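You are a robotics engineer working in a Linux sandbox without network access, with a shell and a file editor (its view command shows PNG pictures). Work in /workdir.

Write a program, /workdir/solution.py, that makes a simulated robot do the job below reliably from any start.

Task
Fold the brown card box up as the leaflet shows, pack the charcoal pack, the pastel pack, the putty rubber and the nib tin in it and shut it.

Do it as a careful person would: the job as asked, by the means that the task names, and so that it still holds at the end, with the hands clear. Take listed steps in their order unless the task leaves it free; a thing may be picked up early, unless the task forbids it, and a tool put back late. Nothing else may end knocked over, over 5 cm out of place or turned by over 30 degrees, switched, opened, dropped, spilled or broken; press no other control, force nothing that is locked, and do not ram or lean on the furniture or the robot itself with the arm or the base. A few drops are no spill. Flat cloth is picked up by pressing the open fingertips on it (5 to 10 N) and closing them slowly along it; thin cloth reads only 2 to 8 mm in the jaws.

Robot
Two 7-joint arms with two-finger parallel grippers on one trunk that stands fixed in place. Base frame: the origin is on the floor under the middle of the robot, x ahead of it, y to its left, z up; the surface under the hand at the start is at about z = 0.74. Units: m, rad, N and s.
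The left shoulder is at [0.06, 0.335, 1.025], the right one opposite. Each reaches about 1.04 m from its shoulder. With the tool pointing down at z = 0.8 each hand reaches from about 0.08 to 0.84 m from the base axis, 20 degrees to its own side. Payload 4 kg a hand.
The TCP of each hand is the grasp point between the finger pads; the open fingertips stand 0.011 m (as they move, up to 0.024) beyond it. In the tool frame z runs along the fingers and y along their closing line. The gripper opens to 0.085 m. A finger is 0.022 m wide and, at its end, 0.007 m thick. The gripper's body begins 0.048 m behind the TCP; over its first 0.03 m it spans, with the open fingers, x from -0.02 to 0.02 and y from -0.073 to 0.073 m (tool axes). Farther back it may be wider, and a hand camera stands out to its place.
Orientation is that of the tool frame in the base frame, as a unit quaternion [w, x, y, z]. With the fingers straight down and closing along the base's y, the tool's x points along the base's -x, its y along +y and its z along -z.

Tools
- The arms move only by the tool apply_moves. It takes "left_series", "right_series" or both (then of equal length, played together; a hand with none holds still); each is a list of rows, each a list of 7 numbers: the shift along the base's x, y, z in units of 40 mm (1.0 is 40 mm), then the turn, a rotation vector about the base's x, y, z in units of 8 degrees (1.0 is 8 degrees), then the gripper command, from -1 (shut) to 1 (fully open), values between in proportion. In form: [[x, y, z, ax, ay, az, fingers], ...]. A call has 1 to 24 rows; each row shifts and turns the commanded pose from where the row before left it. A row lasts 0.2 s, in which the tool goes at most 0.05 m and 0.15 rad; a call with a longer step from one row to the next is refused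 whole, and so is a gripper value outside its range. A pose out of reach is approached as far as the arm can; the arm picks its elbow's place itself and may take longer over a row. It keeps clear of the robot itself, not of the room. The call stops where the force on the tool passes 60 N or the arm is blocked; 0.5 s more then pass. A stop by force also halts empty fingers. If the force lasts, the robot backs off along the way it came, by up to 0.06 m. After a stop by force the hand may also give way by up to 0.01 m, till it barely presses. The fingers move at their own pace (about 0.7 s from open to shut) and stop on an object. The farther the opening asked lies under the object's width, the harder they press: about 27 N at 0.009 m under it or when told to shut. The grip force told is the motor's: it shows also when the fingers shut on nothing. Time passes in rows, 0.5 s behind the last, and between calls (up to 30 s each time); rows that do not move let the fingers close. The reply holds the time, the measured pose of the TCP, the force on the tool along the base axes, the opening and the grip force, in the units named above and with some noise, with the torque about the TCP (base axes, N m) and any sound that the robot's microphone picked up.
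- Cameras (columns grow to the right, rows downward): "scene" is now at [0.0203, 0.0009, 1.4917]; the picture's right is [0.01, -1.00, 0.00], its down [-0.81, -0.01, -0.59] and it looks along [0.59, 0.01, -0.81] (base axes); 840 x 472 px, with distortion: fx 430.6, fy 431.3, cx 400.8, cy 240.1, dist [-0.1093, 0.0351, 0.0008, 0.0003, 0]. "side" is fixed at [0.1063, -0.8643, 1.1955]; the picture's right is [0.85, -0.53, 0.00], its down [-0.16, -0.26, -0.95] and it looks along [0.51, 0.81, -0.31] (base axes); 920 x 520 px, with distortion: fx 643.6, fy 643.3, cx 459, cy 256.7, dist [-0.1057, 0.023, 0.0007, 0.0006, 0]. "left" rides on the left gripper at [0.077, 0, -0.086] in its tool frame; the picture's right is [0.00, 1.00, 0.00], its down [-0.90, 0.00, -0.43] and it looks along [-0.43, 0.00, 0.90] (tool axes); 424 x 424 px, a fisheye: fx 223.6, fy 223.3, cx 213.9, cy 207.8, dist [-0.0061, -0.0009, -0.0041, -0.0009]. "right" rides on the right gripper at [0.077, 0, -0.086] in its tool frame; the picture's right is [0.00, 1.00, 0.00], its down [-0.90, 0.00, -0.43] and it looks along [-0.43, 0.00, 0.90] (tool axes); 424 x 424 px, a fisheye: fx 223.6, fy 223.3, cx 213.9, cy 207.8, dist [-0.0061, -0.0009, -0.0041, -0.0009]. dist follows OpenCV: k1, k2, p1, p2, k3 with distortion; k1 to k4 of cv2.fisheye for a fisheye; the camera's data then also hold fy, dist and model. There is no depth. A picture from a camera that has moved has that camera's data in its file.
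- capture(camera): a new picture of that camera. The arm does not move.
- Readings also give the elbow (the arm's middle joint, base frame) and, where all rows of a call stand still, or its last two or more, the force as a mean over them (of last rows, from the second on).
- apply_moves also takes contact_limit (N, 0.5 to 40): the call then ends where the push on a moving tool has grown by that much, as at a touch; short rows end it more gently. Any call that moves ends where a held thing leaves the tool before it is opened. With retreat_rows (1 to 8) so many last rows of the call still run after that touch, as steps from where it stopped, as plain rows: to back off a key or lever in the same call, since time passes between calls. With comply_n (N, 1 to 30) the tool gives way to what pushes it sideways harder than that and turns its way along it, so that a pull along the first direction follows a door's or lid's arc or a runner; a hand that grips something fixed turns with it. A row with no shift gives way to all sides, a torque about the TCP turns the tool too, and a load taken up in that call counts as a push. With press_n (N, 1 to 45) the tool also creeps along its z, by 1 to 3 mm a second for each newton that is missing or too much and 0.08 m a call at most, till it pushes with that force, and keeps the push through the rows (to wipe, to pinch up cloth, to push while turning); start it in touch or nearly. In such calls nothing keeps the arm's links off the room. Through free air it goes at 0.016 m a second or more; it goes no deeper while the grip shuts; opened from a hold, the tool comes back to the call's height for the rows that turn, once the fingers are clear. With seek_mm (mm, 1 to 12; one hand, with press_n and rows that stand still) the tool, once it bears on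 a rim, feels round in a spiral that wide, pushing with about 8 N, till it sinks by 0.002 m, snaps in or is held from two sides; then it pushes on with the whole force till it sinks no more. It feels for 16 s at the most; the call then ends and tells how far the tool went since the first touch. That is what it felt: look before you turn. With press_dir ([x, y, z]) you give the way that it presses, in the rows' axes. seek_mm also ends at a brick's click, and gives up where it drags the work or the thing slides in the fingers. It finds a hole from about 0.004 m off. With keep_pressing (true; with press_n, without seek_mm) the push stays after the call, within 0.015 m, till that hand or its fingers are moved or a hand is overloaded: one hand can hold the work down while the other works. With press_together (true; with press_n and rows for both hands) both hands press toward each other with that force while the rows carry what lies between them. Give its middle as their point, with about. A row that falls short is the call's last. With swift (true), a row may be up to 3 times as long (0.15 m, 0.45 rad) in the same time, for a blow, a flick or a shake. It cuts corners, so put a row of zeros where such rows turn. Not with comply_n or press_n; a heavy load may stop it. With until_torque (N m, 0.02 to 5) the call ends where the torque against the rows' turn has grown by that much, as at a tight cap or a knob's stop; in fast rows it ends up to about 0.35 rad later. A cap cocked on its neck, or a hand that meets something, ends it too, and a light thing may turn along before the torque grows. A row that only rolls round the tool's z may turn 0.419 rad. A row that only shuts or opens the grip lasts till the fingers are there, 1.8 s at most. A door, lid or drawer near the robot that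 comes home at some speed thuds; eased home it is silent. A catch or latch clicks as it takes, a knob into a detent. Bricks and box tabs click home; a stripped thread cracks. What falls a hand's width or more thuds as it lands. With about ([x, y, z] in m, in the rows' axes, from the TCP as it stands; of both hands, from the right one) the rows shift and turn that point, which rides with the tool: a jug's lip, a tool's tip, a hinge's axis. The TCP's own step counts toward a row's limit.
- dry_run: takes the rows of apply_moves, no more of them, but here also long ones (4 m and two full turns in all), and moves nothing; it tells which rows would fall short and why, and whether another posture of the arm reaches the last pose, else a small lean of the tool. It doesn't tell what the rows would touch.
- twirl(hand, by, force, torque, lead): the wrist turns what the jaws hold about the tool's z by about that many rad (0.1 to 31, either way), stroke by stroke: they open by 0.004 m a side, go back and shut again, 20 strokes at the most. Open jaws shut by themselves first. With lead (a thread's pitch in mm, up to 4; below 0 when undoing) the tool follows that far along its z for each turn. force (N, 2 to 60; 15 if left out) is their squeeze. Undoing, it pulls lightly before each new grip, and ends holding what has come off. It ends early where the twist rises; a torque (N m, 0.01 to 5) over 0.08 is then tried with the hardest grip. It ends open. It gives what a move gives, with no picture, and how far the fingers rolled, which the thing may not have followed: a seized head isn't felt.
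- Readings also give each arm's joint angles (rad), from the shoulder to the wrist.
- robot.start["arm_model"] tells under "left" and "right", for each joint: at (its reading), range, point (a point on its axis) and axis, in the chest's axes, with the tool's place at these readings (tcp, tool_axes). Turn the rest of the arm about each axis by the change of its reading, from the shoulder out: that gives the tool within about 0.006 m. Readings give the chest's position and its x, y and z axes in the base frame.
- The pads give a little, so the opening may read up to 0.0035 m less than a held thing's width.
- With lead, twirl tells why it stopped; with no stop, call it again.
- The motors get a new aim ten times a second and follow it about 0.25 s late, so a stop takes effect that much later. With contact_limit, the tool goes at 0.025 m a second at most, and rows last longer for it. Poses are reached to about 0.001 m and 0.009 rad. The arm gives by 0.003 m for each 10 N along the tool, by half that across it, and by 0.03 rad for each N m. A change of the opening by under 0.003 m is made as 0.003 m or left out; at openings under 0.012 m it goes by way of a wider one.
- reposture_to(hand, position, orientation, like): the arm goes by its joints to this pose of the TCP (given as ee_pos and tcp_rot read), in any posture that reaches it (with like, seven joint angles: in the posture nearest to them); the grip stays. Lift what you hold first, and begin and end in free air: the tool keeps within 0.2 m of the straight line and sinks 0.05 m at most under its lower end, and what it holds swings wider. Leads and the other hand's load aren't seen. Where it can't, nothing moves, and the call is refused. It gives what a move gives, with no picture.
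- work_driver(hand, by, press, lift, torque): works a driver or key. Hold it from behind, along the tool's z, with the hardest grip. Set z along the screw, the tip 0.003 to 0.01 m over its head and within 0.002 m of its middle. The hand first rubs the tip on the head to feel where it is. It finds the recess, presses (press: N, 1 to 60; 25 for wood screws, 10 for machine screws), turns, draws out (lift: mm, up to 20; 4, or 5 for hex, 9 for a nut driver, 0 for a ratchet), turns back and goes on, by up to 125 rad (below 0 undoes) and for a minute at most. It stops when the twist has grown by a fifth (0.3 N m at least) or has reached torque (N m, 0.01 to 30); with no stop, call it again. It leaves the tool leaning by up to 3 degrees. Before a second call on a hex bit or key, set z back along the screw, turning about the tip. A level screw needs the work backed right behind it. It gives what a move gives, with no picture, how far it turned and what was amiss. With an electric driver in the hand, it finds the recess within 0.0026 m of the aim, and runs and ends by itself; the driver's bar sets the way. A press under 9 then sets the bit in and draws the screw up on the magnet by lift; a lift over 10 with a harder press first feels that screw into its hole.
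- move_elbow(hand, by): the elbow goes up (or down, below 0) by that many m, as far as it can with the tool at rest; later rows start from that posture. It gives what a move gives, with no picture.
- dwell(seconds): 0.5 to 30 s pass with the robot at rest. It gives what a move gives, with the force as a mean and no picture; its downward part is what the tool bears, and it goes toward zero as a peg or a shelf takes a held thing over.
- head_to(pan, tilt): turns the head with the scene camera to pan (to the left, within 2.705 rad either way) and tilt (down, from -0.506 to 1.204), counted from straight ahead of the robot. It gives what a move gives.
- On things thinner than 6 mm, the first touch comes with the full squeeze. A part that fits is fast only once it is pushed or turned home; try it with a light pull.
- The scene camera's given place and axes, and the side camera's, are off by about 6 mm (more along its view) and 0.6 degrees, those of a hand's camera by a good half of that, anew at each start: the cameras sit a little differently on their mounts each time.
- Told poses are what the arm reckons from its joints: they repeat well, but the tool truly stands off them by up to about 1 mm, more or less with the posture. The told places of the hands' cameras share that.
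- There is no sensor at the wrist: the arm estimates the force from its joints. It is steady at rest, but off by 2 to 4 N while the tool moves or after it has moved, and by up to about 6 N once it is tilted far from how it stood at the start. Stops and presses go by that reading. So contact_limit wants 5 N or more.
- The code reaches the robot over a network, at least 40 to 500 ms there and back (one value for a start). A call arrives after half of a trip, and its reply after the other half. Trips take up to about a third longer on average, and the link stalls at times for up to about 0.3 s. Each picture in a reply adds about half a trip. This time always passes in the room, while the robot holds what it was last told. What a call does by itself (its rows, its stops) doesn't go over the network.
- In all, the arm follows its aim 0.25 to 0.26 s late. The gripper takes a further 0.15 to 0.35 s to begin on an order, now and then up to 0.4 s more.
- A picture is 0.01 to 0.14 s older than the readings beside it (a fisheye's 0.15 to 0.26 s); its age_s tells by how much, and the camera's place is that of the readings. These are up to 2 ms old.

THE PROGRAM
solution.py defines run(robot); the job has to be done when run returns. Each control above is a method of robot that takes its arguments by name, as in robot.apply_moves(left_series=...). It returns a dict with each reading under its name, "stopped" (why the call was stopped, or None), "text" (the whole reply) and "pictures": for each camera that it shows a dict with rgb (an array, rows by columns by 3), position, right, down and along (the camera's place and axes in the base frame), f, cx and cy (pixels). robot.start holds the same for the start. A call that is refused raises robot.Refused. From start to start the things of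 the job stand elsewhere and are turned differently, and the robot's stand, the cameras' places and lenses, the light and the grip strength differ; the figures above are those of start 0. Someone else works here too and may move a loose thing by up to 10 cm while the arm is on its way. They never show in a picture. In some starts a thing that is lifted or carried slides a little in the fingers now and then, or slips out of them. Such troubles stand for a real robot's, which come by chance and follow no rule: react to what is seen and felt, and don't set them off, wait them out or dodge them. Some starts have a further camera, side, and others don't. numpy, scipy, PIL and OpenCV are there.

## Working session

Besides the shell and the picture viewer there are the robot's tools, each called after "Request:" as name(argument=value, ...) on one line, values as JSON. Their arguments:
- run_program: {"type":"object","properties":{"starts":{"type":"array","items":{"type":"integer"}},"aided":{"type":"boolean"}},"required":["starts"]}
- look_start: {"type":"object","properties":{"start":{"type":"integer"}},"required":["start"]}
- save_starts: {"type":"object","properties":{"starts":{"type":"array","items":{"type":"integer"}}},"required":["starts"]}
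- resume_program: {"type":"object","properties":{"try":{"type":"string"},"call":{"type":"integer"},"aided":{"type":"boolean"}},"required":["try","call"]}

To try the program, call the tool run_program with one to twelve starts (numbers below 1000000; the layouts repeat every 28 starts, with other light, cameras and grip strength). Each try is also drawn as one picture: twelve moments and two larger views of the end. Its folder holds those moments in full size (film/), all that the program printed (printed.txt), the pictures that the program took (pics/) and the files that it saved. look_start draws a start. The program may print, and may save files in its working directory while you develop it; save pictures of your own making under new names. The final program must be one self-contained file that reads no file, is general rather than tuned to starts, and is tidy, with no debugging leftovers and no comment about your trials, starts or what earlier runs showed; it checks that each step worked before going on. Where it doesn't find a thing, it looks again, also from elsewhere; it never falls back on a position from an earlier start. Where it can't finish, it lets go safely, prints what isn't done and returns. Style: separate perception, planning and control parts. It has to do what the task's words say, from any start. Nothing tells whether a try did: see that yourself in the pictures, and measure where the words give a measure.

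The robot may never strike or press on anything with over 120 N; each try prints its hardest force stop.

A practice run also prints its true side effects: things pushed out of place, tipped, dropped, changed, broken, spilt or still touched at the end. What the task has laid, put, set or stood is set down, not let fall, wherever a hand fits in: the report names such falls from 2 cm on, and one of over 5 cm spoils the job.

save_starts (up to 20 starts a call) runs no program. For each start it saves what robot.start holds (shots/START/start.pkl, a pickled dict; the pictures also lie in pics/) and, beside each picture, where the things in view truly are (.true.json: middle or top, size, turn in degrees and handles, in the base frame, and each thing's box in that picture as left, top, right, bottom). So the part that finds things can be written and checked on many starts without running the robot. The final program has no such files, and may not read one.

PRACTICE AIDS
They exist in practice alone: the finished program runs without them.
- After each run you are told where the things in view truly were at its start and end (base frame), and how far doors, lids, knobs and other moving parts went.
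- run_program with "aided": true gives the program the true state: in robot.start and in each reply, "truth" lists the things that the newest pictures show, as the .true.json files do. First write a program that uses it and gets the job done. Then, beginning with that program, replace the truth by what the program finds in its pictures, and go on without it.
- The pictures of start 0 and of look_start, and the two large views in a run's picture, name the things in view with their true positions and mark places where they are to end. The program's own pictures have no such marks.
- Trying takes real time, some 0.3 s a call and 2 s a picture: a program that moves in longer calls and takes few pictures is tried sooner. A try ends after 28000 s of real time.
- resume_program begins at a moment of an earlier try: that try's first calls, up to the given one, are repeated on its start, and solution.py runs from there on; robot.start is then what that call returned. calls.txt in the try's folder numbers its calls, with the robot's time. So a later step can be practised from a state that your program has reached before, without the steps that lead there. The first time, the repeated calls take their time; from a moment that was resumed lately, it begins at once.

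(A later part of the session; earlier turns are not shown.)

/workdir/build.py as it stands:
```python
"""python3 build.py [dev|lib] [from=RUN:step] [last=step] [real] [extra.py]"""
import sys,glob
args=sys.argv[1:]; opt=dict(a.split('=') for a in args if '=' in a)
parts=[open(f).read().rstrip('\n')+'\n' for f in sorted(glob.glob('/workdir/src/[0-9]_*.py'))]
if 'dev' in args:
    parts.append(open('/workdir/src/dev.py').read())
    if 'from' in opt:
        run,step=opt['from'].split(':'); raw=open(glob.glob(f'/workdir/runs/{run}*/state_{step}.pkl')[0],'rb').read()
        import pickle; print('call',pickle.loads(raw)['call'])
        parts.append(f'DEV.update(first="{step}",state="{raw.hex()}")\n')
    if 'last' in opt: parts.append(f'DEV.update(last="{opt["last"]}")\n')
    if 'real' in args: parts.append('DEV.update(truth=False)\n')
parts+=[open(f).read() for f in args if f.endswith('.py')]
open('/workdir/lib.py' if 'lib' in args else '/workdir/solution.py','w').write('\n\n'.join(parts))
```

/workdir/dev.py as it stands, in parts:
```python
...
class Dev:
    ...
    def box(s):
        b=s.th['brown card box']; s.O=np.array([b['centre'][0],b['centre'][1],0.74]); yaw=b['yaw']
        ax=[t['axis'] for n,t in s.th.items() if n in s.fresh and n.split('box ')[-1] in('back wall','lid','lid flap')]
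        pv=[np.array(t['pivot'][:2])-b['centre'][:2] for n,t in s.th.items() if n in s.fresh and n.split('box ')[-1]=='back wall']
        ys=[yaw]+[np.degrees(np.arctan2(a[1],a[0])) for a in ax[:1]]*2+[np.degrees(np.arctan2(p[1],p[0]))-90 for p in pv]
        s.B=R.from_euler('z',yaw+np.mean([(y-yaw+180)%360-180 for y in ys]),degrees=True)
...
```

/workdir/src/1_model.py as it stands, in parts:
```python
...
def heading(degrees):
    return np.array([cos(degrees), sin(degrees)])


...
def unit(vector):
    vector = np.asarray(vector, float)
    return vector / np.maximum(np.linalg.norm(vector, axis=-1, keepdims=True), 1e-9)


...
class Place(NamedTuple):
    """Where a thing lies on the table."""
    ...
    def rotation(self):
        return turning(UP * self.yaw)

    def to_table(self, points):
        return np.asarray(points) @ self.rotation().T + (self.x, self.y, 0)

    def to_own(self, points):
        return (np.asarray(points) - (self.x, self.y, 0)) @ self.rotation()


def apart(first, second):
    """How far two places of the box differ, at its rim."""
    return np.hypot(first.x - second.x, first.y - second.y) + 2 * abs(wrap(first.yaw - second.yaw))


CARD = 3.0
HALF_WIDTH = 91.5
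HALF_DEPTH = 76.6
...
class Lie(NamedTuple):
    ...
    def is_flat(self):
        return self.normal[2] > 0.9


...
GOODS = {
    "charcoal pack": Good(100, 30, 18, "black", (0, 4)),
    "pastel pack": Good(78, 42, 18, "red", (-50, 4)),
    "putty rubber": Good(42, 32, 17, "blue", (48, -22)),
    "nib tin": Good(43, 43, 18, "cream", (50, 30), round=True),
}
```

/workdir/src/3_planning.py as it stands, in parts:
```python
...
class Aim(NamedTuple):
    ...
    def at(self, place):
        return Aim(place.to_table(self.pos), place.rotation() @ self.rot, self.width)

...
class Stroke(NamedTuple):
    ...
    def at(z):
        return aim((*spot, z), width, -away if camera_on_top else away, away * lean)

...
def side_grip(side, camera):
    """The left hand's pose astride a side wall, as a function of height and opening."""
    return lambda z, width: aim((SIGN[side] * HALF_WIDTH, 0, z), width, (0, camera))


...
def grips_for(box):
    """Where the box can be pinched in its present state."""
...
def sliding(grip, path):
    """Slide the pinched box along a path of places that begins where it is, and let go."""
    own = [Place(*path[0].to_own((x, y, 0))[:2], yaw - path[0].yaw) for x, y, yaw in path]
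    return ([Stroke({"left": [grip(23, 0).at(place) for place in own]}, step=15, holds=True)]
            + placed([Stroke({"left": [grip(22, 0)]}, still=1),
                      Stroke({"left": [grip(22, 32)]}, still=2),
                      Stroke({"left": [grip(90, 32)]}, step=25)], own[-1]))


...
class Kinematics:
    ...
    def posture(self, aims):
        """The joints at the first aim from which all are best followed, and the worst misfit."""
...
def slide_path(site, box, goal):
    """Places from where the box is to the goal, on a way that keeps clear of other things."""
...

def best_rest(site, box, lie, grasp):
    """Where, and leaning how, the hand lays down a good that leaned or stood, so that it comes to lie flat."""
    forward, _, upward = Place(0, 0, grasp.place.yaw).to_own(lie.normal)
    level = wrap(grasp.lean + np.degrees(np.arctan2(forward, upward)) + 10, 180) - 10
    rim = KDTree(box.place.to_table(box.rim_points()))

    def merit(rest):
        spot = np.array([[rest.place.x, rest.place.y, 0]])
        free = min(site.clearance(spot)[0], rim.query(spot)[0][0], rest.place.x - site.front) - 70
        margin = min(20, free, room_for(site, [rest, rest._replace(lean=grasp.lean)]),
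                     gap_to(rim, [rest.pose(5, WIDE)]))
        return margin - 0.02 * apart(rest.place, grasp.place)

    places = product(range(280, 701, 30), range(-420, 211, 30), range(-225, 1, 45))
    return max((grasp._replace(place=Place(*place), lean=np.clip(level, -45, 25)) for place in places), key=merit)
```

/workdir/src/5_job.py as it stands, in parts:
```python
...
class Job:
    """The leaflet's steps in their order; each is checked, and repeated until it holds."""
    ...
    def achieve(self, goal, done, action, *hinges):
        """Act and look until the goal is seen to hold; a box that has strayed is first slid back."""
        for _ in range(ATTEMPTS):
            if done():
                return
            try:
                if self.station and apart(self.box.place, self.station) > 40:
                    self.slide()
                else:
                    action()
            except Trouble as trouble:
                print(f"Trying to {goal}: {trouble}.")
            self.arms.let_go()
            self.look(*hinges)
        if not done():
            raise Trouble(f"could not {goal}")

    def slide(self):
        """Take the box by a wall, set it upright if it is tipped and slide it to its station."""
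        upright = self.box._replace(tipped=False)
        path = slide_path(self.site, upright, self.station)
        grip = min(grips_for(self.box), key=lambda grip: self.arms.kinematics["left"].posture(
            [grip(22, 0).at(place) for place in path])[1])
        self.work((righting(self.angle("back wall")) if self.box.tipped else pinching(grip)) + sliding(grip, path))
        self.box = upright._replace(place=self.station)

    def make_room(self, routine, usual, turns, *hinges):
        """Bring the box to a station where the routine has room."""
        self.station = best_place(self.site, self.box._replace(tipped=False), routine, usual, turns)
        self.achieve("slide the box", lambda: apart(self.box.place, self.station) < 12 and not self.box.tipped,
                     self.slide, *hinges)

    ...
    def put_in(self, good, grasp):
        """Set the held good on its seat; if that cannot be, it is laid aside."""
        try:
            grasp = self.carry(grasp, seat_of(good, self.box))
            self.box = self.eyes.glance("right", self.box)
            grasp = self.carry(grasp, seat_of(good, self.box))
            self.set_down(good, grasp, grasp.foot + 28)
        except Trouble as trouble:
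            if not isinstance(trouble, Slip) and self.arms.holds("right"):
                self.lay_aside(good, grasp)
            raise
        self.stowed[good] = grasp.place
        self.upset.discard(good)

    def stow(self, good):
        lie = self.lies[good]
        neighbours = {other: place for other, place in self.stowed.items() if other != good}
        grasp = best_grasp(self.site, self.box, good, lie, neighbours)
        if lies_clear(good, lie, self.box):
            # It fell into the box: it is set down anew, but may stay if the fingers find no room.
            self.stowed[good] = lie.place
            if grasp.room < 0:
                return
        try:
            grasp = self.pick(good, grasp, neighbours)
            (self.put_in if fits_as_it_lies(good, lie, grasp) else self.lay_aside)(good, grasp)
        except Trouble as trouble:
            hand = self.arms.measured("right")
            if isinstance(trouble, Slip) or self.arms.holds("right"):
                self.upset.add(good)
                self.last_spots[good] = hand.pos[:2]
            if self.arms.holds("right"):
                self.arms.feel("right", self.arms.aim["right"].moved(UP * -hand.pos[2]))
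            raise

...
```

```bash
cd /workdir; sed -n 325,362p src/3_planning.py; cat src/dev.py | sed -n 1,245p
```

```text
    it touched down beside the good.
    """
    place: Place
    span: float
    play: float = WIDE
    lean: float = 0
    room: float = 0
    foot: float = 0

    def pose(self, z, play):
        """With the fingertips at this height once they hold, and the jaws wider than the good by `play`."""
        closed = aim((0, 0, z), self.span, (-1, 0), (-self.lean, 0))
        return closed._replace(width=self.span + play).at(self.place)

    def toward(self, goal, z, play):
        """The poses on the way to another place, at this height."""
        return [self._replace(place=Place(*row)).pose(z, play) for row in np.linspace(self.place, goal, 5)]

    def carried(self, goal):
        return self.toward(goal, max(self.foot, 8) + CARRYING, SQUEEZE)


def seat_of(good, box):
    return Place(*box.place.to_table((*good.seat, 0))[:2], box.place.yaw - 90)


def lies_clear(good, lie, box):
    """Whether a good is in the box, out of the way of the lid with its flap and wings."""
    x, y, _ = box.place.to_own((lie.place.x, lie.place.y, 0))
    along = np.array([1, 0]) if good.round and lie.is_flat() else abs(heading(lie.place.yaw - box.place.yaw))
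    half_x, half_y = (lie.length * along + lie.width * along[::-1]) / 2
    return abs(x) + half_x < 87 and -65 < y - half_y and y + half_y < 80 and lie.top < WALL + CARD


def fits_as_it_lies(good, lie, grasp):
    """A good is packed flat and held by its sides, or on a long side if it can only be held by its faces."""
    if lie.is_flat():
        return grasp.span < good.width + 15
# ---- practice overlay -------------------------------------------------------
import pickle, time
np.set_printoptions(suppress=True, precision=1, linewidth=200)
DEV = dict(truth=True, first=None, last=None, verbose=True)
TH, FRESH, LOG, SHOWN = {}, set(), [], {}
PRE = "brown card box "


_print = print


def print(*a):
    _print(*a); log("PRINT", *a)


def log(*a):
    LOG.append(" ".join(str(x) for x in a))


def short(n):
    return "LID" if n == "lid" else "".join(w[0] for w in n.split()).upper()


def true_box(prior=None):
    angles = dict(prior.angles if prior else FLAT)
    for n in angles:
        if PRE + n in TH:
            angles[n] = TH[PRE + n]["now"]
    b = TH["brown card box"]
    tipped = b["centre"][2] > 0.750 and angles["back wall"] > 5
    names = ["lid", "lid flap", "back wall"] + ([] if tipped else ["left side", "right side", "front wall"])
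    box = Box(Place(0, 0, 0), angles, tipped)
    fr = box.frames()
    own = [fr[PANELS[n].parent] @ np.r_[PANELS[n].hinge, 1.4, 1] for n in names if PRE + n in FRESH]
    tab = [TH[PRE + n]["pivot"] for n in names if PRE + n in FRESH]
    own.append(fr["floor"] @ np.r_[0, 0, 1.4, 1]); tab.append(b["centre"])
    own, tab = np.array(own)[:, :2], np.array(tab)[:, :2] * 1000
    if len(own) < 3:
        return box._replace(place=prior.place if prior else Place(*tab[-1], b["yaw"]))
    p, q = (own - own.mean(0)) @ (1, 1j), (tab - tab.mean(0)) @ (1, 1j)
    turn = np.sum(q * p.conj()); turn /= abs(turn)
    o = tab.mean(0) @ (1, 1j) - turn * (own.mean(0) @ (1, 1j))
    return box._replace(place=Place(o.real, o.imag, np.degrees(np.angle(turn))))


def changes():
    out = []
    for n in FLAT:
        if PRE + n in FRESH and abs(TH[PRE + n]["now"] - SHOWN.get(n, 0)) > 1.5:
            SHOWN[n] = TH[PRE + n]["now"]
            out.append(f"{short(n)}={SHOWN[n]:.0f}")
    return " ".join(out)


_call, _play = Arms.call, Arms.play
COUNT = [0]


def call(self, control, **a):
    r = _call(self, control, **a)
    COUNT[0] += 1
    if r.get("truth"):
        for t in r["truth"]:
            n = t["name"]
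            if n in TH and "centre" in t and (n == "brown card box" or not n.startswith(PRE)):
                d = (np.array(t["centre"]) - TH[n]["centre"]) * 1000
                if np.linalg.norm(d) > 12 and not any(self.holds(h) and self.reading[h + "_grasp_force"] > 3 for h in HANDS):
                    log("   MOVED", COUNT[0], control, n, d, round(wrap(t["yaw"] - TH[n]["yaw"])))
        TH.update({t["name"]: t for t in r["truth"]})
        m = self.measured("right")
        for t in r["truth"]:
            d = (np.array(t.get("centre", (0, 0, 0))) * 1000 - TABLE - m.pos) @ m.rot
            if t["name"] in GOODS and np.linalg.norm(d) < 40 and control != "reposture_to":
                log("      held", COUNT[0], round(self.reading["clock"], 1), t["name"][:4], d, t["foot_top_z"], round(self.reading["right_grasp_force"]))
        FRESH.clear(); FRESH.update(t["name"] for t in r["truth"])
    if r.get("stopped") or r.get("heard"):
        log("   !", COUNT[0], r.get("stopped") or "", r.get("heard") or "")
    return r


def play(self, stroke, later=()):
    try:
        _play(self, stroke, later)
    finally:
        pl = JOB[0].box.place
        log("  ", COUNT[0], "fly" if stroke.fly else "press" if stroke.press else "", *[
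            f"{h[0]} {pl.to_own(m.pos + m.rot[:, 2] * finger_length(m.width))} w{m.width:.0f} F{self.force(h) @ pl.rotation()}"
            for h in HANDS if h in stroke.ways or np.linalg.norm(self.force(h)) > 6 and h not in self.pressing for m in [self.measured(h)]], changes(),
            np.array(self.reading[next(iter(stroke.ways)) + "_joint angles"]) if stroke.fly else "")


Arms.call, Arms.play = call, play
_Eyes, JOB = Eyes, []


class Eyes(_Eyes):
    taken = []
    records = []

    def picture(self, camera):
        p = super().picture(camera)
        self.taken.append(dict(camera=camera, call=COUNT[0], balls=p.robot_balls, mount=p.mount, grey=self.greys[camera],
                               shot={**p.shot, "rgb": cv2.imencode(".png", p.shot["rgb"])[1]},
                               truth=true_box(JOB[0].box)[:] if TH else None, things={n: TH[n] for n in (*GOODS, "goods board") if n in TH}))
        if TH:
            self.taken[-1]["truth"] = (tuple(self.taken[-1]["truth"][0]), *self.taken[-1]["truth"][1:])
        return p

    def note(self, kind, prior, got, **more):
        self.records.append(dict(kind=kind, pictures=list(self.taken), prior=prior and (tuple(prior.place), prior.angles, prior.tipped), **more))
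        shots = [t["truth"] for t in self.taken if t["camera"] == "scene"]
        self.taken.clear()
        if got is None:
            return None
        if not TH:
            log(kind, COUNT[0], np.array(got.place), {short(n): round(got.angles[n]) for n in more.get("hinges", ())})
            return got
        t = Box(Place(*shots[-1][0]), *shots[-1][1:])
        log(kind, COUNT[0], np.array(t.place), "tipped" * t.tipped, "WRONGTIP" * (t.tipped != got.tipped), "err", np.array(got.place) - t.place,
            {short(n): (round(t.angles[n]), round(got.angles[n])) for n in more.get("hinges", ())}, changes())
        return t if DEV["truth"] else got

    def survey(self):
        box, site = super().survey()
        log("mounts", *self.mounts.values())
        return self.note("survey", None, box), site

    def look(self, box, hinges):
        try:
            got, site = super().look(box, hinges)
        except Trouble:
            self.note("look", box, box, hinges=hinges)
            raise
        got = self.note("look", box, got, hinges=hinges)
        if DEV["truth"]:
            site = Site(self.scene, got)
        return got, site

    def overview(self):
        self.scene = super().overview()
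        return self.scene

    def glance(self, hand, box):
        try:
            got = super().glance(hand, box)
        except Trouble:
            self.note("glance", box, box)
            raise
        return self.note("glance", box, got)

    def versus(self, good, place):
        name = [n for n in GOODS if GOODS[n] == good][0]
        t = TH.get(name)
        return name, np.array(place), t and (np.array(place[:2]) - np.array(t["centre"][:2]) * 1000, round(wrap(place.yaw - t["yaw"], 180)), t["foot_top_z"])

    def examine(self, good, site, spot):
        self.taken.clear()
        score, lie = super().examine(good, site, spot)
        name = [n for n in GOODS if GOODS[n] == good][0]
        log("examine", COUNT[0], spot, round(score, 2), *self.versus(good, lie.place), np.array(lie[1:5]), "tilt", round(np.degrees(np.arccos(lie.normal[2]))), TH.get(name, {}).get("tilt"))
        self.note("fallen", JOB[0].box, None, name=name, spot=spot)
        return score, lie

    def find(self, good, *a):
        try:
            lie = super().find(good, *a)
            log("find", COUNT[0], len(self.taken), *(self.versus(good, lie.place) if lie else ["NONE"]))
            return lie
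        finally:
            self.note("find", JOB[0].box, None, good=tuple(good))

    def below_hand(self, goods, site, middle):
        seen = super().below_hand(goods, site, middle)
        for good, place in seen.items():
            log("below", *self.versus(good, place))
        self.note("below", JOB[0].box, None, middle=tuple(middle))
        return seen


_feel = Arms.feel


def feel(self, hand, target, **a):
    z = _feel(self, hand, target, **a)
    log("   feel", COUNT[0], round(z, 1), self.force(hand))
    return z


Arms.feel = feel
_lifting, _best_rest = lifting, best_rest


def lifting(g, lie):
    log("   grasp", np.array(g.place), np.array(g[1:]))
    return _lifting(g, lie)


def best_rest(*a):
    g = _best_rest(*a)
    log("   rest", np.array(g.place), np.array(g[1:]))
    return g


_achieve = Job.achieve


def achieve(self, goal, *a):
    log("==", goal, COUNT[0], round(self.arms.reading.get("clock", 0)))
    return _achieve(self, goal, *a)


Job.achieve = achieve


def run(robot):
    TH.update({t["name"]: t for t in robot.start.get("truth") or []}); FRESH.update(TH)
    job = Job(robot); JOB.append(job)
    t0 = time.time()
    try:
        if DEV["first"]:
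            state = pickle.loads(bytes.fromhex(DEV["state"]))
            job.eyes.mounts, job.eyes.greys = state["mounts"], state["greys"]
            job.box = Box(Place(*state["box"][0]), *state["box"][1:])
            job.station = state.get("station") and Place(*state["station"])
            for h in HANDS:
                job.arms.aim[h] = job.arms.aim[h]._replace(width=state["widths"][h])
            job.look()
        else:
            job.box, job.site = job.eyes.survey()
        steps = [s for _, s in job.steps()[1:]]
        names = [s.__name__ for s in steps]
        for step in steps[names.index(DEV["first"] or names[0]):names.index(DEV["last"] or names[-1]) + 1]:
            log("#", step.__name__, COUNT[0])
            pickle.dump(dict(call=COUNT[0], mounts=job.eyes.mounts, greys=job.eyes.greys, station=job.station and tuple(job.station), box=(tuple(job.box.place), *job.box[1:]),
                             widths={h: job.arms.aim[h].width for h in HANDS}), open(f"state_{step.__name__}.pkl", "wb"))
            step()
        print("DONE", COUNT[0], round(time.time() - t0))
    except Trouble as trouble:
        print(f"Not done: {trouble}.")
    finally:
        try:
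            job.arms.let_go()
        finally:
            open("log.txt", "w").write("\n".join(LOG) + "\n")
            pickle.dump(Eyes.records, open("records.pkl", "wb"))
```

```bash
cd /workdir; sed -n '/^# pack/,$p' runs/052_start9/log.txt | cut -c1-220 | head -80
```

```text
# pack 344
== slide the box 344 957
   346 fly l [  0.2  19.  176.9] w44 F[-0.7 -0.9  0.6]  [-0.7  1.  -1.2  1.7  0.2  1.4  0.8]
glance 348 [351.9 221.7 -80.5] tipped  err [-1.8 -0.4  0. ] {} 
   349  l [  0.2 -32.2 105. ] w44 F[-0.8  1.1 -0.4]  
   350  l [  1.  -32.8 104.9] w10 F[-0.6  0.6 -0.7] IW=100 
   351  l [ -0.1 -72.3  22.9] w10 F[-3.2  0.9  6.5]  
   353  l [150.2  75.2  22.8] w10 F[-1.9 -1.4  1.8]  
   354  l [150.1  75.6  22.4] w9 F[-1.9 -3.1  3.3]  
   355  l [149.6  74.4  21.1] w31 F[-0.2 -1.2 -0.7] WT=79 
   356  l [149.5  74.3  89.9] w31 F[-1.1 -0.9 -1.9]  
look 362 [453.3 158.9   0.1]   err [-0.5  0.6 -0.8] {'BW': (37, 36)} 
== pack the charcoal pack 362 1006
find 363 1 charcoal pack [552.5  25.  160. ] (array([-2.5, -2. ]), -2, [0.748, 0.766])
below putty rubber [ 501.2 -102.5  155. ] (array([-1.8,  0.5]), -2, [0.748, 0.765])
below pastel pack [527.5 -36.2 160. ] (array([-1.5,  1.8]), 1, [0.748, 0.766])
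below charcoal pack [555.   28.8 160. ] (array([0. , 1.8]), -2, [0.748, 0.766])
      held 368 1025.8 char [-0.7 -1.8 12.6] [0.748, 0.766] 0
   ! 368 stopped in row 23 (right hand): the force on the tool changed by as much as was asked; the commanded pose now lies on the row's line, as far along as the tool got 
   feel 368 9.4 [0.8 0.5 2.3]
   grasp [555.   28.8 -20. ] [30.  20.   0.  11.1  9.4]
      held 369 1026.7 char [-0.6 -1.8 19.6] [0.748, 0.766] 0
   369  r [ 104.1 -129.2   16.4] w50 F[-0.2  1.1  0.1]  
      held 370 1029.5 char [-1.2 -0.7 20.2] [0.748, 0.766] 19
   370  r [ 104.1 -129.    14.2] w29 F[-0.1  1.2  0.3]  
      held 371 1031.0 char [-0.7 -0.  20.4] [0.805, 0.823] 20
   371  r [ 104.3 -129.8   71.4] w29 F[ 0.3  0.4 -1. ]  
   MOVED 372 apply_moves charcoal pack [-54.  44. -15.] -34
   ! 372 stopped in row 9 (right hand): the held thing left the tool; the commanded pose is now the measured one 
   372  r [ 45.  -52.7  71.3] w24 F[-0.2  0.4  0.9]  
PRINT Trying to pack the charcoal pack: it slipped out of the fingers.
   MOVED 373 apply_moves charcoal pack [-16. -24. -42.] 41
look 378 [453.3 158.9   0.1]   err [-0.7  0.2 -0.8] {'BW': (37, 36)} 
examine 396 [497.1 106.2] 1.04 charcoal pack [485.1  47.9 -13. ] (array([-0.9, -0.1]), 0, [0.74, 0.773]) [101.6  30.5  18.   34.3] tilt 8 8
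find 396 0 charcoal pack [485.1  47.9 -13. ] (array([-0.9, -0.1]), 0, [0.74, 0.773])
below putty rubber [496.4 -93.4 155. ] (array([-6.6,  9.6]), -2, [0.748, 0.765])
below pastel pack [520.1 -34.6 155. ] (array([-8.9,  3.4]), -4, [0.748, 0.766])
below charcoal pack [486.4  47.9 165. ] (array([ 0.4, -0.1]), -2, [0.74, 0.773])
   ! 401 stopped in row 8 (right hand): the force on the tool changed by as much as was asked; the commanded pose now lies on the row's line, as far along as the tool got 
   feel 401 45.7 [ 0.7 -0.3  2.3]
   grasp [485.1  47.9 -13. ] [30.  20.   0.  -6.2 45.7]
PRINT Trying to pack the charcoal pack: the fingers did not get down beside it.
look 407 [453.3 159.8   0.1]   err [-0.9 -0.2 -0.9] {'BW': (37, 36)} 
examine 425 [485.1  47.9] 0.89 charcoal pack [487.3  46.9 -12.9] (array([ 1.3, -1.1]), 0, [0.74, 0.773]) [101.8  32.7  17.7  34.1] tilt 12 8
find 425 0 charcoal pack [487.3  46.9 -12.9] (array([ 1.3, -1.1]), 0, [0.74, 0.773])
below putty rubber [497.3 -93.1 155. ] (array([-5.7,  9.9]), -2, [0.748, 0.765])
below pastel pack [521.  -34.4 155. ] (array([-8. ,  3.6]), -4, [0.748, 0.766])
below charcoal pack [486.   48.1 165. ] (array([0. , 0.1]), -2, [0.74, 0.773])
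   ! 430 stopped in row 8 (right hand): the force on the tool changed by as much as was asked; the commanded pose now lies on the row's line, as far along as the tool got 
   feel 430 45.4 [-0.6 -0.2  0.1]
   grasp [487.3  46.9 -12.9] [30.  20.   0.  -5.3 45.4]
PRINT Trying to pack the charcoal pack: the fingers did not get down beside it.
look 436 [453.3 159.8   0.1]   err [-0.4  0.  -0.7] {'BW': (37, 36)} 
examine 454 [487.3  46.9] 0.9 charcoal pack [488.   46.3 -13. ] (array([ 2. , -1.7]), 0, [0.74, 0.773]) [101.8  31.4  16.4  32.8] tilt 9 8
find 454 0 charcoal pack [488.   46.3 -13. ] (array([ 2. , -1.7]), 0, [0.74, 0.773])
below putty rubber [496.8 -93.7 155. ] (array([-6.2,  9.3]), -2, [0.748, 0.765])
below pastel pack [521.8 -35.  155. ] (array([-7.2,  3. ]), -4, [0.748, 0.766])
below charcoal pack [486.8  47.5 165. ] (array([ 0.8, -0.5]), -2, [0.74, 0.773])
   ! 459 stopped in row 8 (right hand): the force on the tool changed by as much as was asked; the commanded pose now lies on the row's line, as far along as the tool got 
   feel 459 45.2 [ 0.4 -0.9  2.4]
   grasp [488.   46.3 -13. ] [30.  20.   0.  -5.9 45.2]
PRINT Trying to pack the charcoal pack: the fingers did not get down beside it.
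look 465 [453.3 159.8   0.1]   err [-0.7  0.1 -0.8] {'BW': (37, 36)} 
examine 483 [488.   46.3] 0.91 charcoal pack [488.2  46.7 -12.9] (array([ 2.2, -1.3]), 0, [0.74, 0.773]) [101.3  33.   16.4  31.4] tilt 12 8
find 483 0 charcoal pack [488.2  46.7 -12.9] (array([ 2.2, -1.3]), 0, [0.74, 0.773])
below putty rubber [497.  -93.3 155. ] (array([-6. ,  9.7]), -2, [0.748, 0.765])
below nib tin [458.2  61.7   0. ] (array([-18.8, 229.7]), 22, [0.748, 0.766])
below pastel pack [520.7 -34.5 155. ] (array([-8.3,  3.5]), -4, [0.748, 0.766])
below charcoal pack [487.  48. 165.] (array([ 1., -0.]), -2, [0.74, 0.773])
   ! 488 stopped in row 8 (right hand): the force on the tool changed by as much as was asked; the commanded pose now lies on the row's line, as far along as the tool got 
   feel 488 45.6 [-0.6 -1.2  1.4]
   grasp [488.2  46.7 -12.9] [30.  20.   0.  -6.1 45.6]
PRINT Trying to pack the charcoal pack: the fingers did not get down beside it.
look 494 [453.3 160.    0.1]   err [-1.   0.1 -0.8] {'BW': (37, 36)} 
examine 512 [488.2  46.7] 0.86 charcoal pack [488.1  46.4 -12.5] (array([ 2.1, -1.6]), 1, [0.74, 0.773]) [100.6  31.5  15.9  27.8] tilt 5 8
find 512 0 charcoal pack [488.1  46.4 -12.5] (array([ 2.1, -1.6]), 1, [0.74, 0.773])
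below putty rubber [496.8 -93.6 155. ] (array([-6.2,  9.4]), -2, [0.748, 0.765])
below nib tin [458.1  61.4   0. ] (array([-18.9, 229.4]), 22, [0.748, 0.766])
below pastel pack [520.6 -34.9 155. ] (array([-8.4,  3.1]), -4, [0.748, 0.766])
below charcoal pack [486.8  47.6 165. ] (array([ 0.8, -0.4]), -2, [0.74, 0.773])
```

```bash
cd /workdir; rm -rf /tmp/src_052; cp -r src /tmp/src_052; python3 - <<'E'
import re
def sub(f,a,b):
    s=open(f).read(); assert s.count(a)==1,(f,a,s.count(a)); open(f,'w').write(s.replace(a,b))
m,p,j='src/1_model.py','src/3_planning.py','src/5_job.py'
sub(m,'''        return (np.asarray(points) - (self.x, self.y, 0)) @ self.rotation()
''','''        return (np.asarray(points) - (self.x, self.y, 0)) @ self.rotation()

    def place_on_table(self, place):
        return Place(*self.to_table((place.x, place.y, 0))[:2], place.yaw + self.yaw)

    def own_place(self, place):
        return Place(*self.to_own((place.x, place.y, 0))[:2], place.yaw - self.yaw)
''')
sub(p,'''    own = [Place(*path[0].to_own((x, y, 0))[:2], yaw - path[0].yaw) for x, y, yaw in path]
''','''    own = [path[0].own_place(place) for place in path]
''')
sub(p,'''    return Place(*box.place.to_table((*good.seat, 0))[:2], box.place.yaw - 90)
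''','''    return box.place.place_on_table(Place(*good.seat, -90))
''')
sub(p,'''    x, y, _ = box.place.to_own((lie.place.x, lie.place.y, 0))
    along = np.array([1, 0]) if good.round and lie.is_flat() else abs(heading(lie.place.yaw - box.place.yaw))
''','''    x, y, yaw = box.place.own_place(lie.place)
    along = np.array([1, 0]) if good.round and lie.is_flat() else abs(heading(yaw))
''')
sub(p,'''def best_rest(site''','''def giving_way(box, station, lie):
    """If the box can give a good beside it more room: where to slide it, and the grips away from the good."""
    x, y, _ = box.place.own_place(lie.place)
    goal = station.place_on_table(Place(*(-32 * unit((x, y))), 0))
    if 0 < max(abs(x) - HALF_WIDTH, abs(y) - HALF_DEPTH) < 80 and apart(goal, box.place) > 15:
        return goal, [side_grip("left" if x > 0 else "right", camera) for camera in (-1, 1)]
    return None


def best_rest(site''')
sub(j,'''                    self.slide()
''','''                    self.slide_to_station()
''')
sub(j,'''    def slide(self):
        """Take the box by a wall, set it upright if it is tipped and slide it to its station."""
        upright = self.box._replace(tipped=False)
        path = slide_path(self.site, upright, self.station)
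        grip = min(grips_for(self.box), key=lambda grip: self.arms.kinematics["left"].posture(
            [grip(22, 0).at(place) for place in path])[1])
''','''    def slide(self, goal, grips):
        """Take the box with the handiest of the grips, set it upright if it is tipped and slide it to the goal."""
        upright = self.box._replace(tipped=False)
        path = slide_path(self.site, upright, goal)
        grip = min(grips, key=lambda grip: self.arms.kinematics["left"].posture(
            [grip(22, 0).at(place) for place in path])[1])
''')
sub(j,'''        self.box = upright._replace(place=self.station)
''','''        self.box = upright._replace(place=goal)

    def slide_to_station(self):
        self.slide(self.station, grips_for(self.box))
''')
sub(j,'''                     self.slide, *hinges)''','''                     self.slide_to_station, *hinges)''')
sub(j,'''        self.stowed[good] = grasp.place
''','''        self.stowed[good] = self.box.place.own_place(grasp.place)
''')
sub(j,'''        neighbours = {other: place for other, place in self.stowed.items() if other != good}
''','''        neighbours = {other: self.box.place.place_on_table(place)
                      for other, place in self.stowed.items() if other != good}
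''')
sub(j,'''            self.stowed[good] = lie.place
            if grasp.room < 0:
                return
''','''            self.stowed[good] = self.box.place.own_place(lie.place)
            if grasp.room < 0:
                return
        elif grasp.room < 0 and (way := giving_way(self.box, self.station, lie)):
            self.slide(*way)
            return
''')
E
python3 --version; python3 build.py lib && python3 /tmp/t2.py 2>&1 | head -20
cat > /tmp/r9.py <<'E'
# ---- resume helper
_look0 = Job.look
FIRST = [True]
def look(self, *h):
    if FIRST[0]:
        FIRST[0] = False
        self.box = self.box._replace(place=Place(453.3, 158.9, 0), tipped=False)
        self.upset.add(GOODS["charcoal pack"]); self.last_spots[GOODS["charcoal pack"]] = (497, 106)
    return _look0(self, *h)
Job.look = look
_mr = Job.make_room
def make_room(self, *a):
    self.station = Place(453, 159, 0)
Job.make_room = make_room
E
python3 build.py dev real from=052_start9:pack /tmp/r9.py
```

```text
Python 3.13.15
undefined set()
unused ['run'] []
long [] 1957
62 18 13 19 3 10 Traceback (most recent call last):
  File "/tmp/t2.py", line 14, in <module>
    print(lies_clear(GOODS['nib tin'],seat_of(GOODS['nib tin'],b),b),lies_clear(GOODS['charcoal pack'],seat_of(GOODS['charcoal pack'],b),b))
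          ~~~~~~~~~~^^^^^^^^^^^^^^^^^^^^^^^^^^^^^^^^^^^^^^^^^^^^^^^^
  File "/workdir/lib.py", line 1058, in lies_clear
    x, y, yaw = box.place.own_place(lie.place)
                                    ^^^^^^^^^
AttributeError: 'Place' object has no attribute 'place'
call 344
```

Request:
resume_program(try="052_start9", call=378, aided=true)

```text
start 9: the program ran to its end; ended at 1499 s after 191 calls; force stops 0; side effects: none; picture: runs/053_start9/film.png
truly, at the start (base frame, m): brown card box middle [0.384, 0.215, 0.741], turned -66.0 degrees; charcoal pack middle [0.555, 0.027, 0.757], turned -18.0 degrees; brown card box inside top [0.386, 0.216, 0.743], turned -66.0 degrees; pastel pack middle [0.529, -0.038, 0.757], turned -21.0 degrees; putty rubber middle [0.503, -0.103, 0.756], turned -23.0 degrees; nib tin middle [0.477, -0.168, 0.757], turned -22.0 degrees; goods board middle [0.515, -0.073, 0.744], turned -22.0 degrees; brown card box back wall middle [0.476, 0.256, 0.741], turned to -0.0 degrees (shut 90.0, open 0.0); brown card box right back ear middle [0.522, 0.151, 0.741], turned to 0.0 degrees (shut 90.0, open 0.0); brown card box lid middle [0.563, 0.294, 0.741], turned to 0.0 degrees (shut 90.0, open 0.0); brown card box right lid wing middle [0.608, 0.2, 0.741], turned to 0.0 degrees (shut 90.0, open 0.0); brown card box right side middle [0.431, 0.11, 0.741], turned to 0.0 degrees (shut 90.0, open 0.0); brown card box left back ear middle [0.429, 0.361, 0.741], turned to 0.0 degrees (shut 90.0, open 0.0); brown card box left lid wing middle [0.523, 0.392, 0.741], turned to 0.0 degrees (shut 90.0, open 0.0); brown card box left side middle [0.337, 0.321, 0.741], turned to 0.0 degrees (shut 90.0, open 0.0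); brown card box lid flap middle [0.645, 0.331, 0.741], turned to 0.0 degrees (shut 90.0, open 0.0)
truly, at the end (base frame, m): brown card box middle [0.442, 0.182, 0.741], turned 0.0 degrees; charcoal pack middle [0.443, 0.185, 0.752], turned -93.0 degrees; brown card box inside top [0.442, 0.183, 0.743], turned 0.0 degrees; pastel pack middle [0.392, 0.187, 0.752], turned -91.0 degrees; putty rubber middle [0.491, 0.16, 0.751], turned -90.0 degrees; nib tin middle [0.492, 0.212, 0.752], turned -51.0 degrees; brown card box left back ear middle [0.377, 0.255, 0.765], turned to 89.4 degrees (shut 90.0, open 0.0); brown card box back wall middle [0.442, 0.259, 0.765], turned to 87.5 degrees (shut 90.0, open 0.0); brown card box right back ear middle [0.508, 0.255, 0.765], turned to 89.5 degrees (shut 90.0, open 0.0); brown card box lid middle [0.442, 0.189, 0.786], turned to 94.6 degrees (shut 90.0, open 0.0); brown card box left lid wing middle [0.357, 0.187, 0.768], turned to 95.6 degrees (shut 90.0, open 0.0); brown card box left side middle [0.35, 0.182, 0.765], turned to 89.6 degrees (shut 90.0, open 0.0); brown card box right lid wing middle [0.527, 0.186, 0.768], turned to 95.4 degrees (shut 90.0, open 0.0); brown card box right side middle [0.534, 0.181, 0.765], turned to 89.6 degrees (shut 90.0, open 0.0); brown card box wall top middle [0.442, 0.108, 0.789], turned to 80.6 degrees (shut 90.0, open 0.0); brown card box lid flap middle [0.442, 0.116, 0.764], turned to 83.5 degrees (shut 90.0, open 0.0)
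truly, parts that move: brown card box back wall turns from 90 (shut) to 0 (open) degrees: -0 at the start, -0.9 to 90.9 on the way, 87.5 at the end; brown card box right back ear turns from 90 (shut) to 0 (open) degrees: 0 at the start, -27.1 to 157.5 on the way, 89.5 at the end; brown card box lid turns from 90 (shut) to 0 (open) degrees: 0 at the start, -1 to 94.6 on the way, 94.6 at the end; brown card box right lid wing turns from 90 (shut) to 0 (open) degrees: 0 at the start, 0 to 161.9 on the way, 95.4 at the end; brown card box right side turns from 90 (shut) to 0 (open) degrees: 0 at the start, 0 to 145.8 on the way, 89.6 at the end; brown card box left back ear turns from 90 (shut) to 0 (open) degrees: 0 at the start, -27.9 to 157.9 on the way, 89.4 at the end; brown card box left lid wing turns from 90 (shut) to 0 (open) degrees: 0 at the start, 0 to 161.7 on the way, 95.6 at the end; brown card box left side turns from 90 (shut) to 0 (open) degrees: 0 at the start, 0 to 146.6 on the way, 89.6 at the end
DONE 191 498
```

```bash
cd /workdir; grep -v held runs/053_start9/log.txt | cut -c1-190 | head -48
```

```text
look 7 [453.3 158.9   0.1]   err [-0.7  0.6 -0.9] {} BW=37 LF=60 LS=89 LBE=92 LLW=96 RS=89 RBE=92 RLW=96
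# pack 7
== pack the charcoal pack 7 1054
examine 25 [497 106] 1.06 charcoal pack [485.1  48.1 -14.7] (array([-0.9,  0.1]), -2, [0.74, 0.773]) [101.8  31.   17.5  34.3] tilt 9 8
find 25 0 charcoal pack [485.1  48.1 -14.7] (array([-0.9,  0.1]), -2, [0.74, 0.773])
   27 fly l [-91.8   0.5 109.3] w44 F[-2.   0.3  0.2] FW=90 WT=79 IW=100 LFE=90 RFE=90 [-0.3  0.8 -1.3  2.1  0.9  1.1  0.1]
glance 29 [453.1 159.3   0.1]   err [-0.7 -0.3 -0.6] {} 
   30  l [-92.2  -0.6  21.3] w44 F[-1.9  0.7  0.6]  
   31  l [-91.1  -0.1  21.5] w3 F[-1.5  1.8 -0.7]  
   32  l [-100.4   28.1   21.9] w3 F[-1.   1.7 -0.6]  
   33  l [-100.4   28.3   21.2] w3 F[-0.8  1.  -0.3]  
   34  l [-100.6   28.3   21. ] w32 F[-1.5  0.3 -0.4]  
   35  l [-100.9   27.8   89.7] w32 F[-1.   1.7 -1.6]  
look 41 [444.3 188.1   0.4]   err [-0.7  0.5 -0.9] {'BW': (37, 35)} 
examine 59 [485.1  48.1] 0.98 charcoal pack [486.5  47.5 -13.2] (array([ 0.5, -0.5]), 0, [0.74, 0.773]) [101.3  30.1  15.3  29.5] tilt 6 8
find 59 0 charcoal pack [486.5  47.5 -13.2] (array([ 0.5, -0.5]), 0, [0.74, 0.773])
below pastel pack [520.3 -35.  155. ] (array([-8.7,  3. ]), -4, [0.748, 0.766])
below putty rubber [496.5 -93.7 155. ] (array([-6.5,  9.3]), -2, [0.748, 0.765])
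below charcoal pack [486.5  48.8 165. ] (array([0.5, 0.8]), -2, [0.74, 0.773])
   ! 64 stopped in row 23 (right hand): the force on the tool changed by as much as was asked; the commanded pose now lies on the row's line, as far along as the tool got 
   feel 64 9.4 [-1.  -1.4  2.3]
   grasp [486.5  47.5 -13.2] [30.  20.   0.   8.9  9.4]
   65  r [  43.7 -141.7   17.4] w50 F[-0.5 -1.   0.9]  
   66  r [  43.6 -141.2   14.6] w30 F[-0.6 -1.6  1.5]  
   67  r [  43.4 -141.5   71.6] w30 F[-0.4  0.5 -0.2]  
   68  r [-0.8  3.2 70.9] w30 F[ 0.8 -0.7  1.1]  
glance 70 [444.4 188.4   0.3]   err [-0.5  0.  -0.8] {} 
   71  r [-1.1  3.5 71. ] w30 F[ 0.7 -0.7  1.2]  
   ! 73 stopped in row 6 (right hand): the force on the tool changed by as much as was asked; the commanded pose now lies on the row's line, as far along as the tool got 
   feel 73 9.1 [-0.7 -0.4 -0.1]
   74  r [-0.5  3.6  9.5] w38 F[-0.6 -0.5  0.3]  
   75  r [ -0.9   4.  110.6] w38 F[-0.2 -0.1  1.1]  
look 81 [444.7 188.9   0.5]   err [-0.8  0.2 -1. ] {'BW': (37, 35)} 
find 82 1 charcoal pack [440. 190.  90.] (array([-4., -1.]), 0, [0.743, 0.761])
== pack the pastel pack 82 1247
find 83 1 pastel pack [527.5 -40.  160. ] (array([-1.5, -2. ]), 1, [0.748, 0.766])
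below nib tin [ 476.2 -167.5    0. ] (array([-0.8,  0.5]), 22, [0.748, 0.766])
below pastel pack [530.  -37.5 160. ] (array([1. , 0.5]), 1, [0.748, 0.766])
below putty rubber [ 502.5 -101.2  155. ] (array([-0.5,  1.8]), -2, [0.748, 0.765])
   ! 88 stopped in row 23 (right hand): the force on the tool changed by as much as was asked; the commanded pose now lies on the row's line, as far along as the tool got 
   feel 88 9.7 [-0.2 -1.2  1.6]
   grasp [530.  -37.5 -20. ] [42.  20.   0.  12.   9.7]
   89  r [  87.9 -225.8   18.6] w62 F[-0.2 -0.  -0.4]  
   90  r [  87.7 -225.5   14.3] w42 F[-0.1 -0.2 -0.1]  
   91  r [  88.  -225.9   72. ] w42 F[-0.1 -0.5  0.6]  
   92  r [-50.5   4.5  71.1] w42 F[-0.2  0.2 -0.2]  
glance 94 [444.6 189.1   0.4]   err [-0.8 -0.3 -0.9] {} 
   95  r [-50.4   4.8  70.9] w42 F[-0.3  0.2 -0.1]  
```

```bash
cd /workdir; python3 build.py; cp solution.py old/solution_054.py; rm -rf /tmp/src_054; cp -r src /tmp/src_054; python3 -c "import ast;ast.parse(open('solution.py').read())"; grep -n -i "truth\|pickle\|open(\|DEV" solution.py; wc -l solution.py
```

```text
1956 solution.py
```

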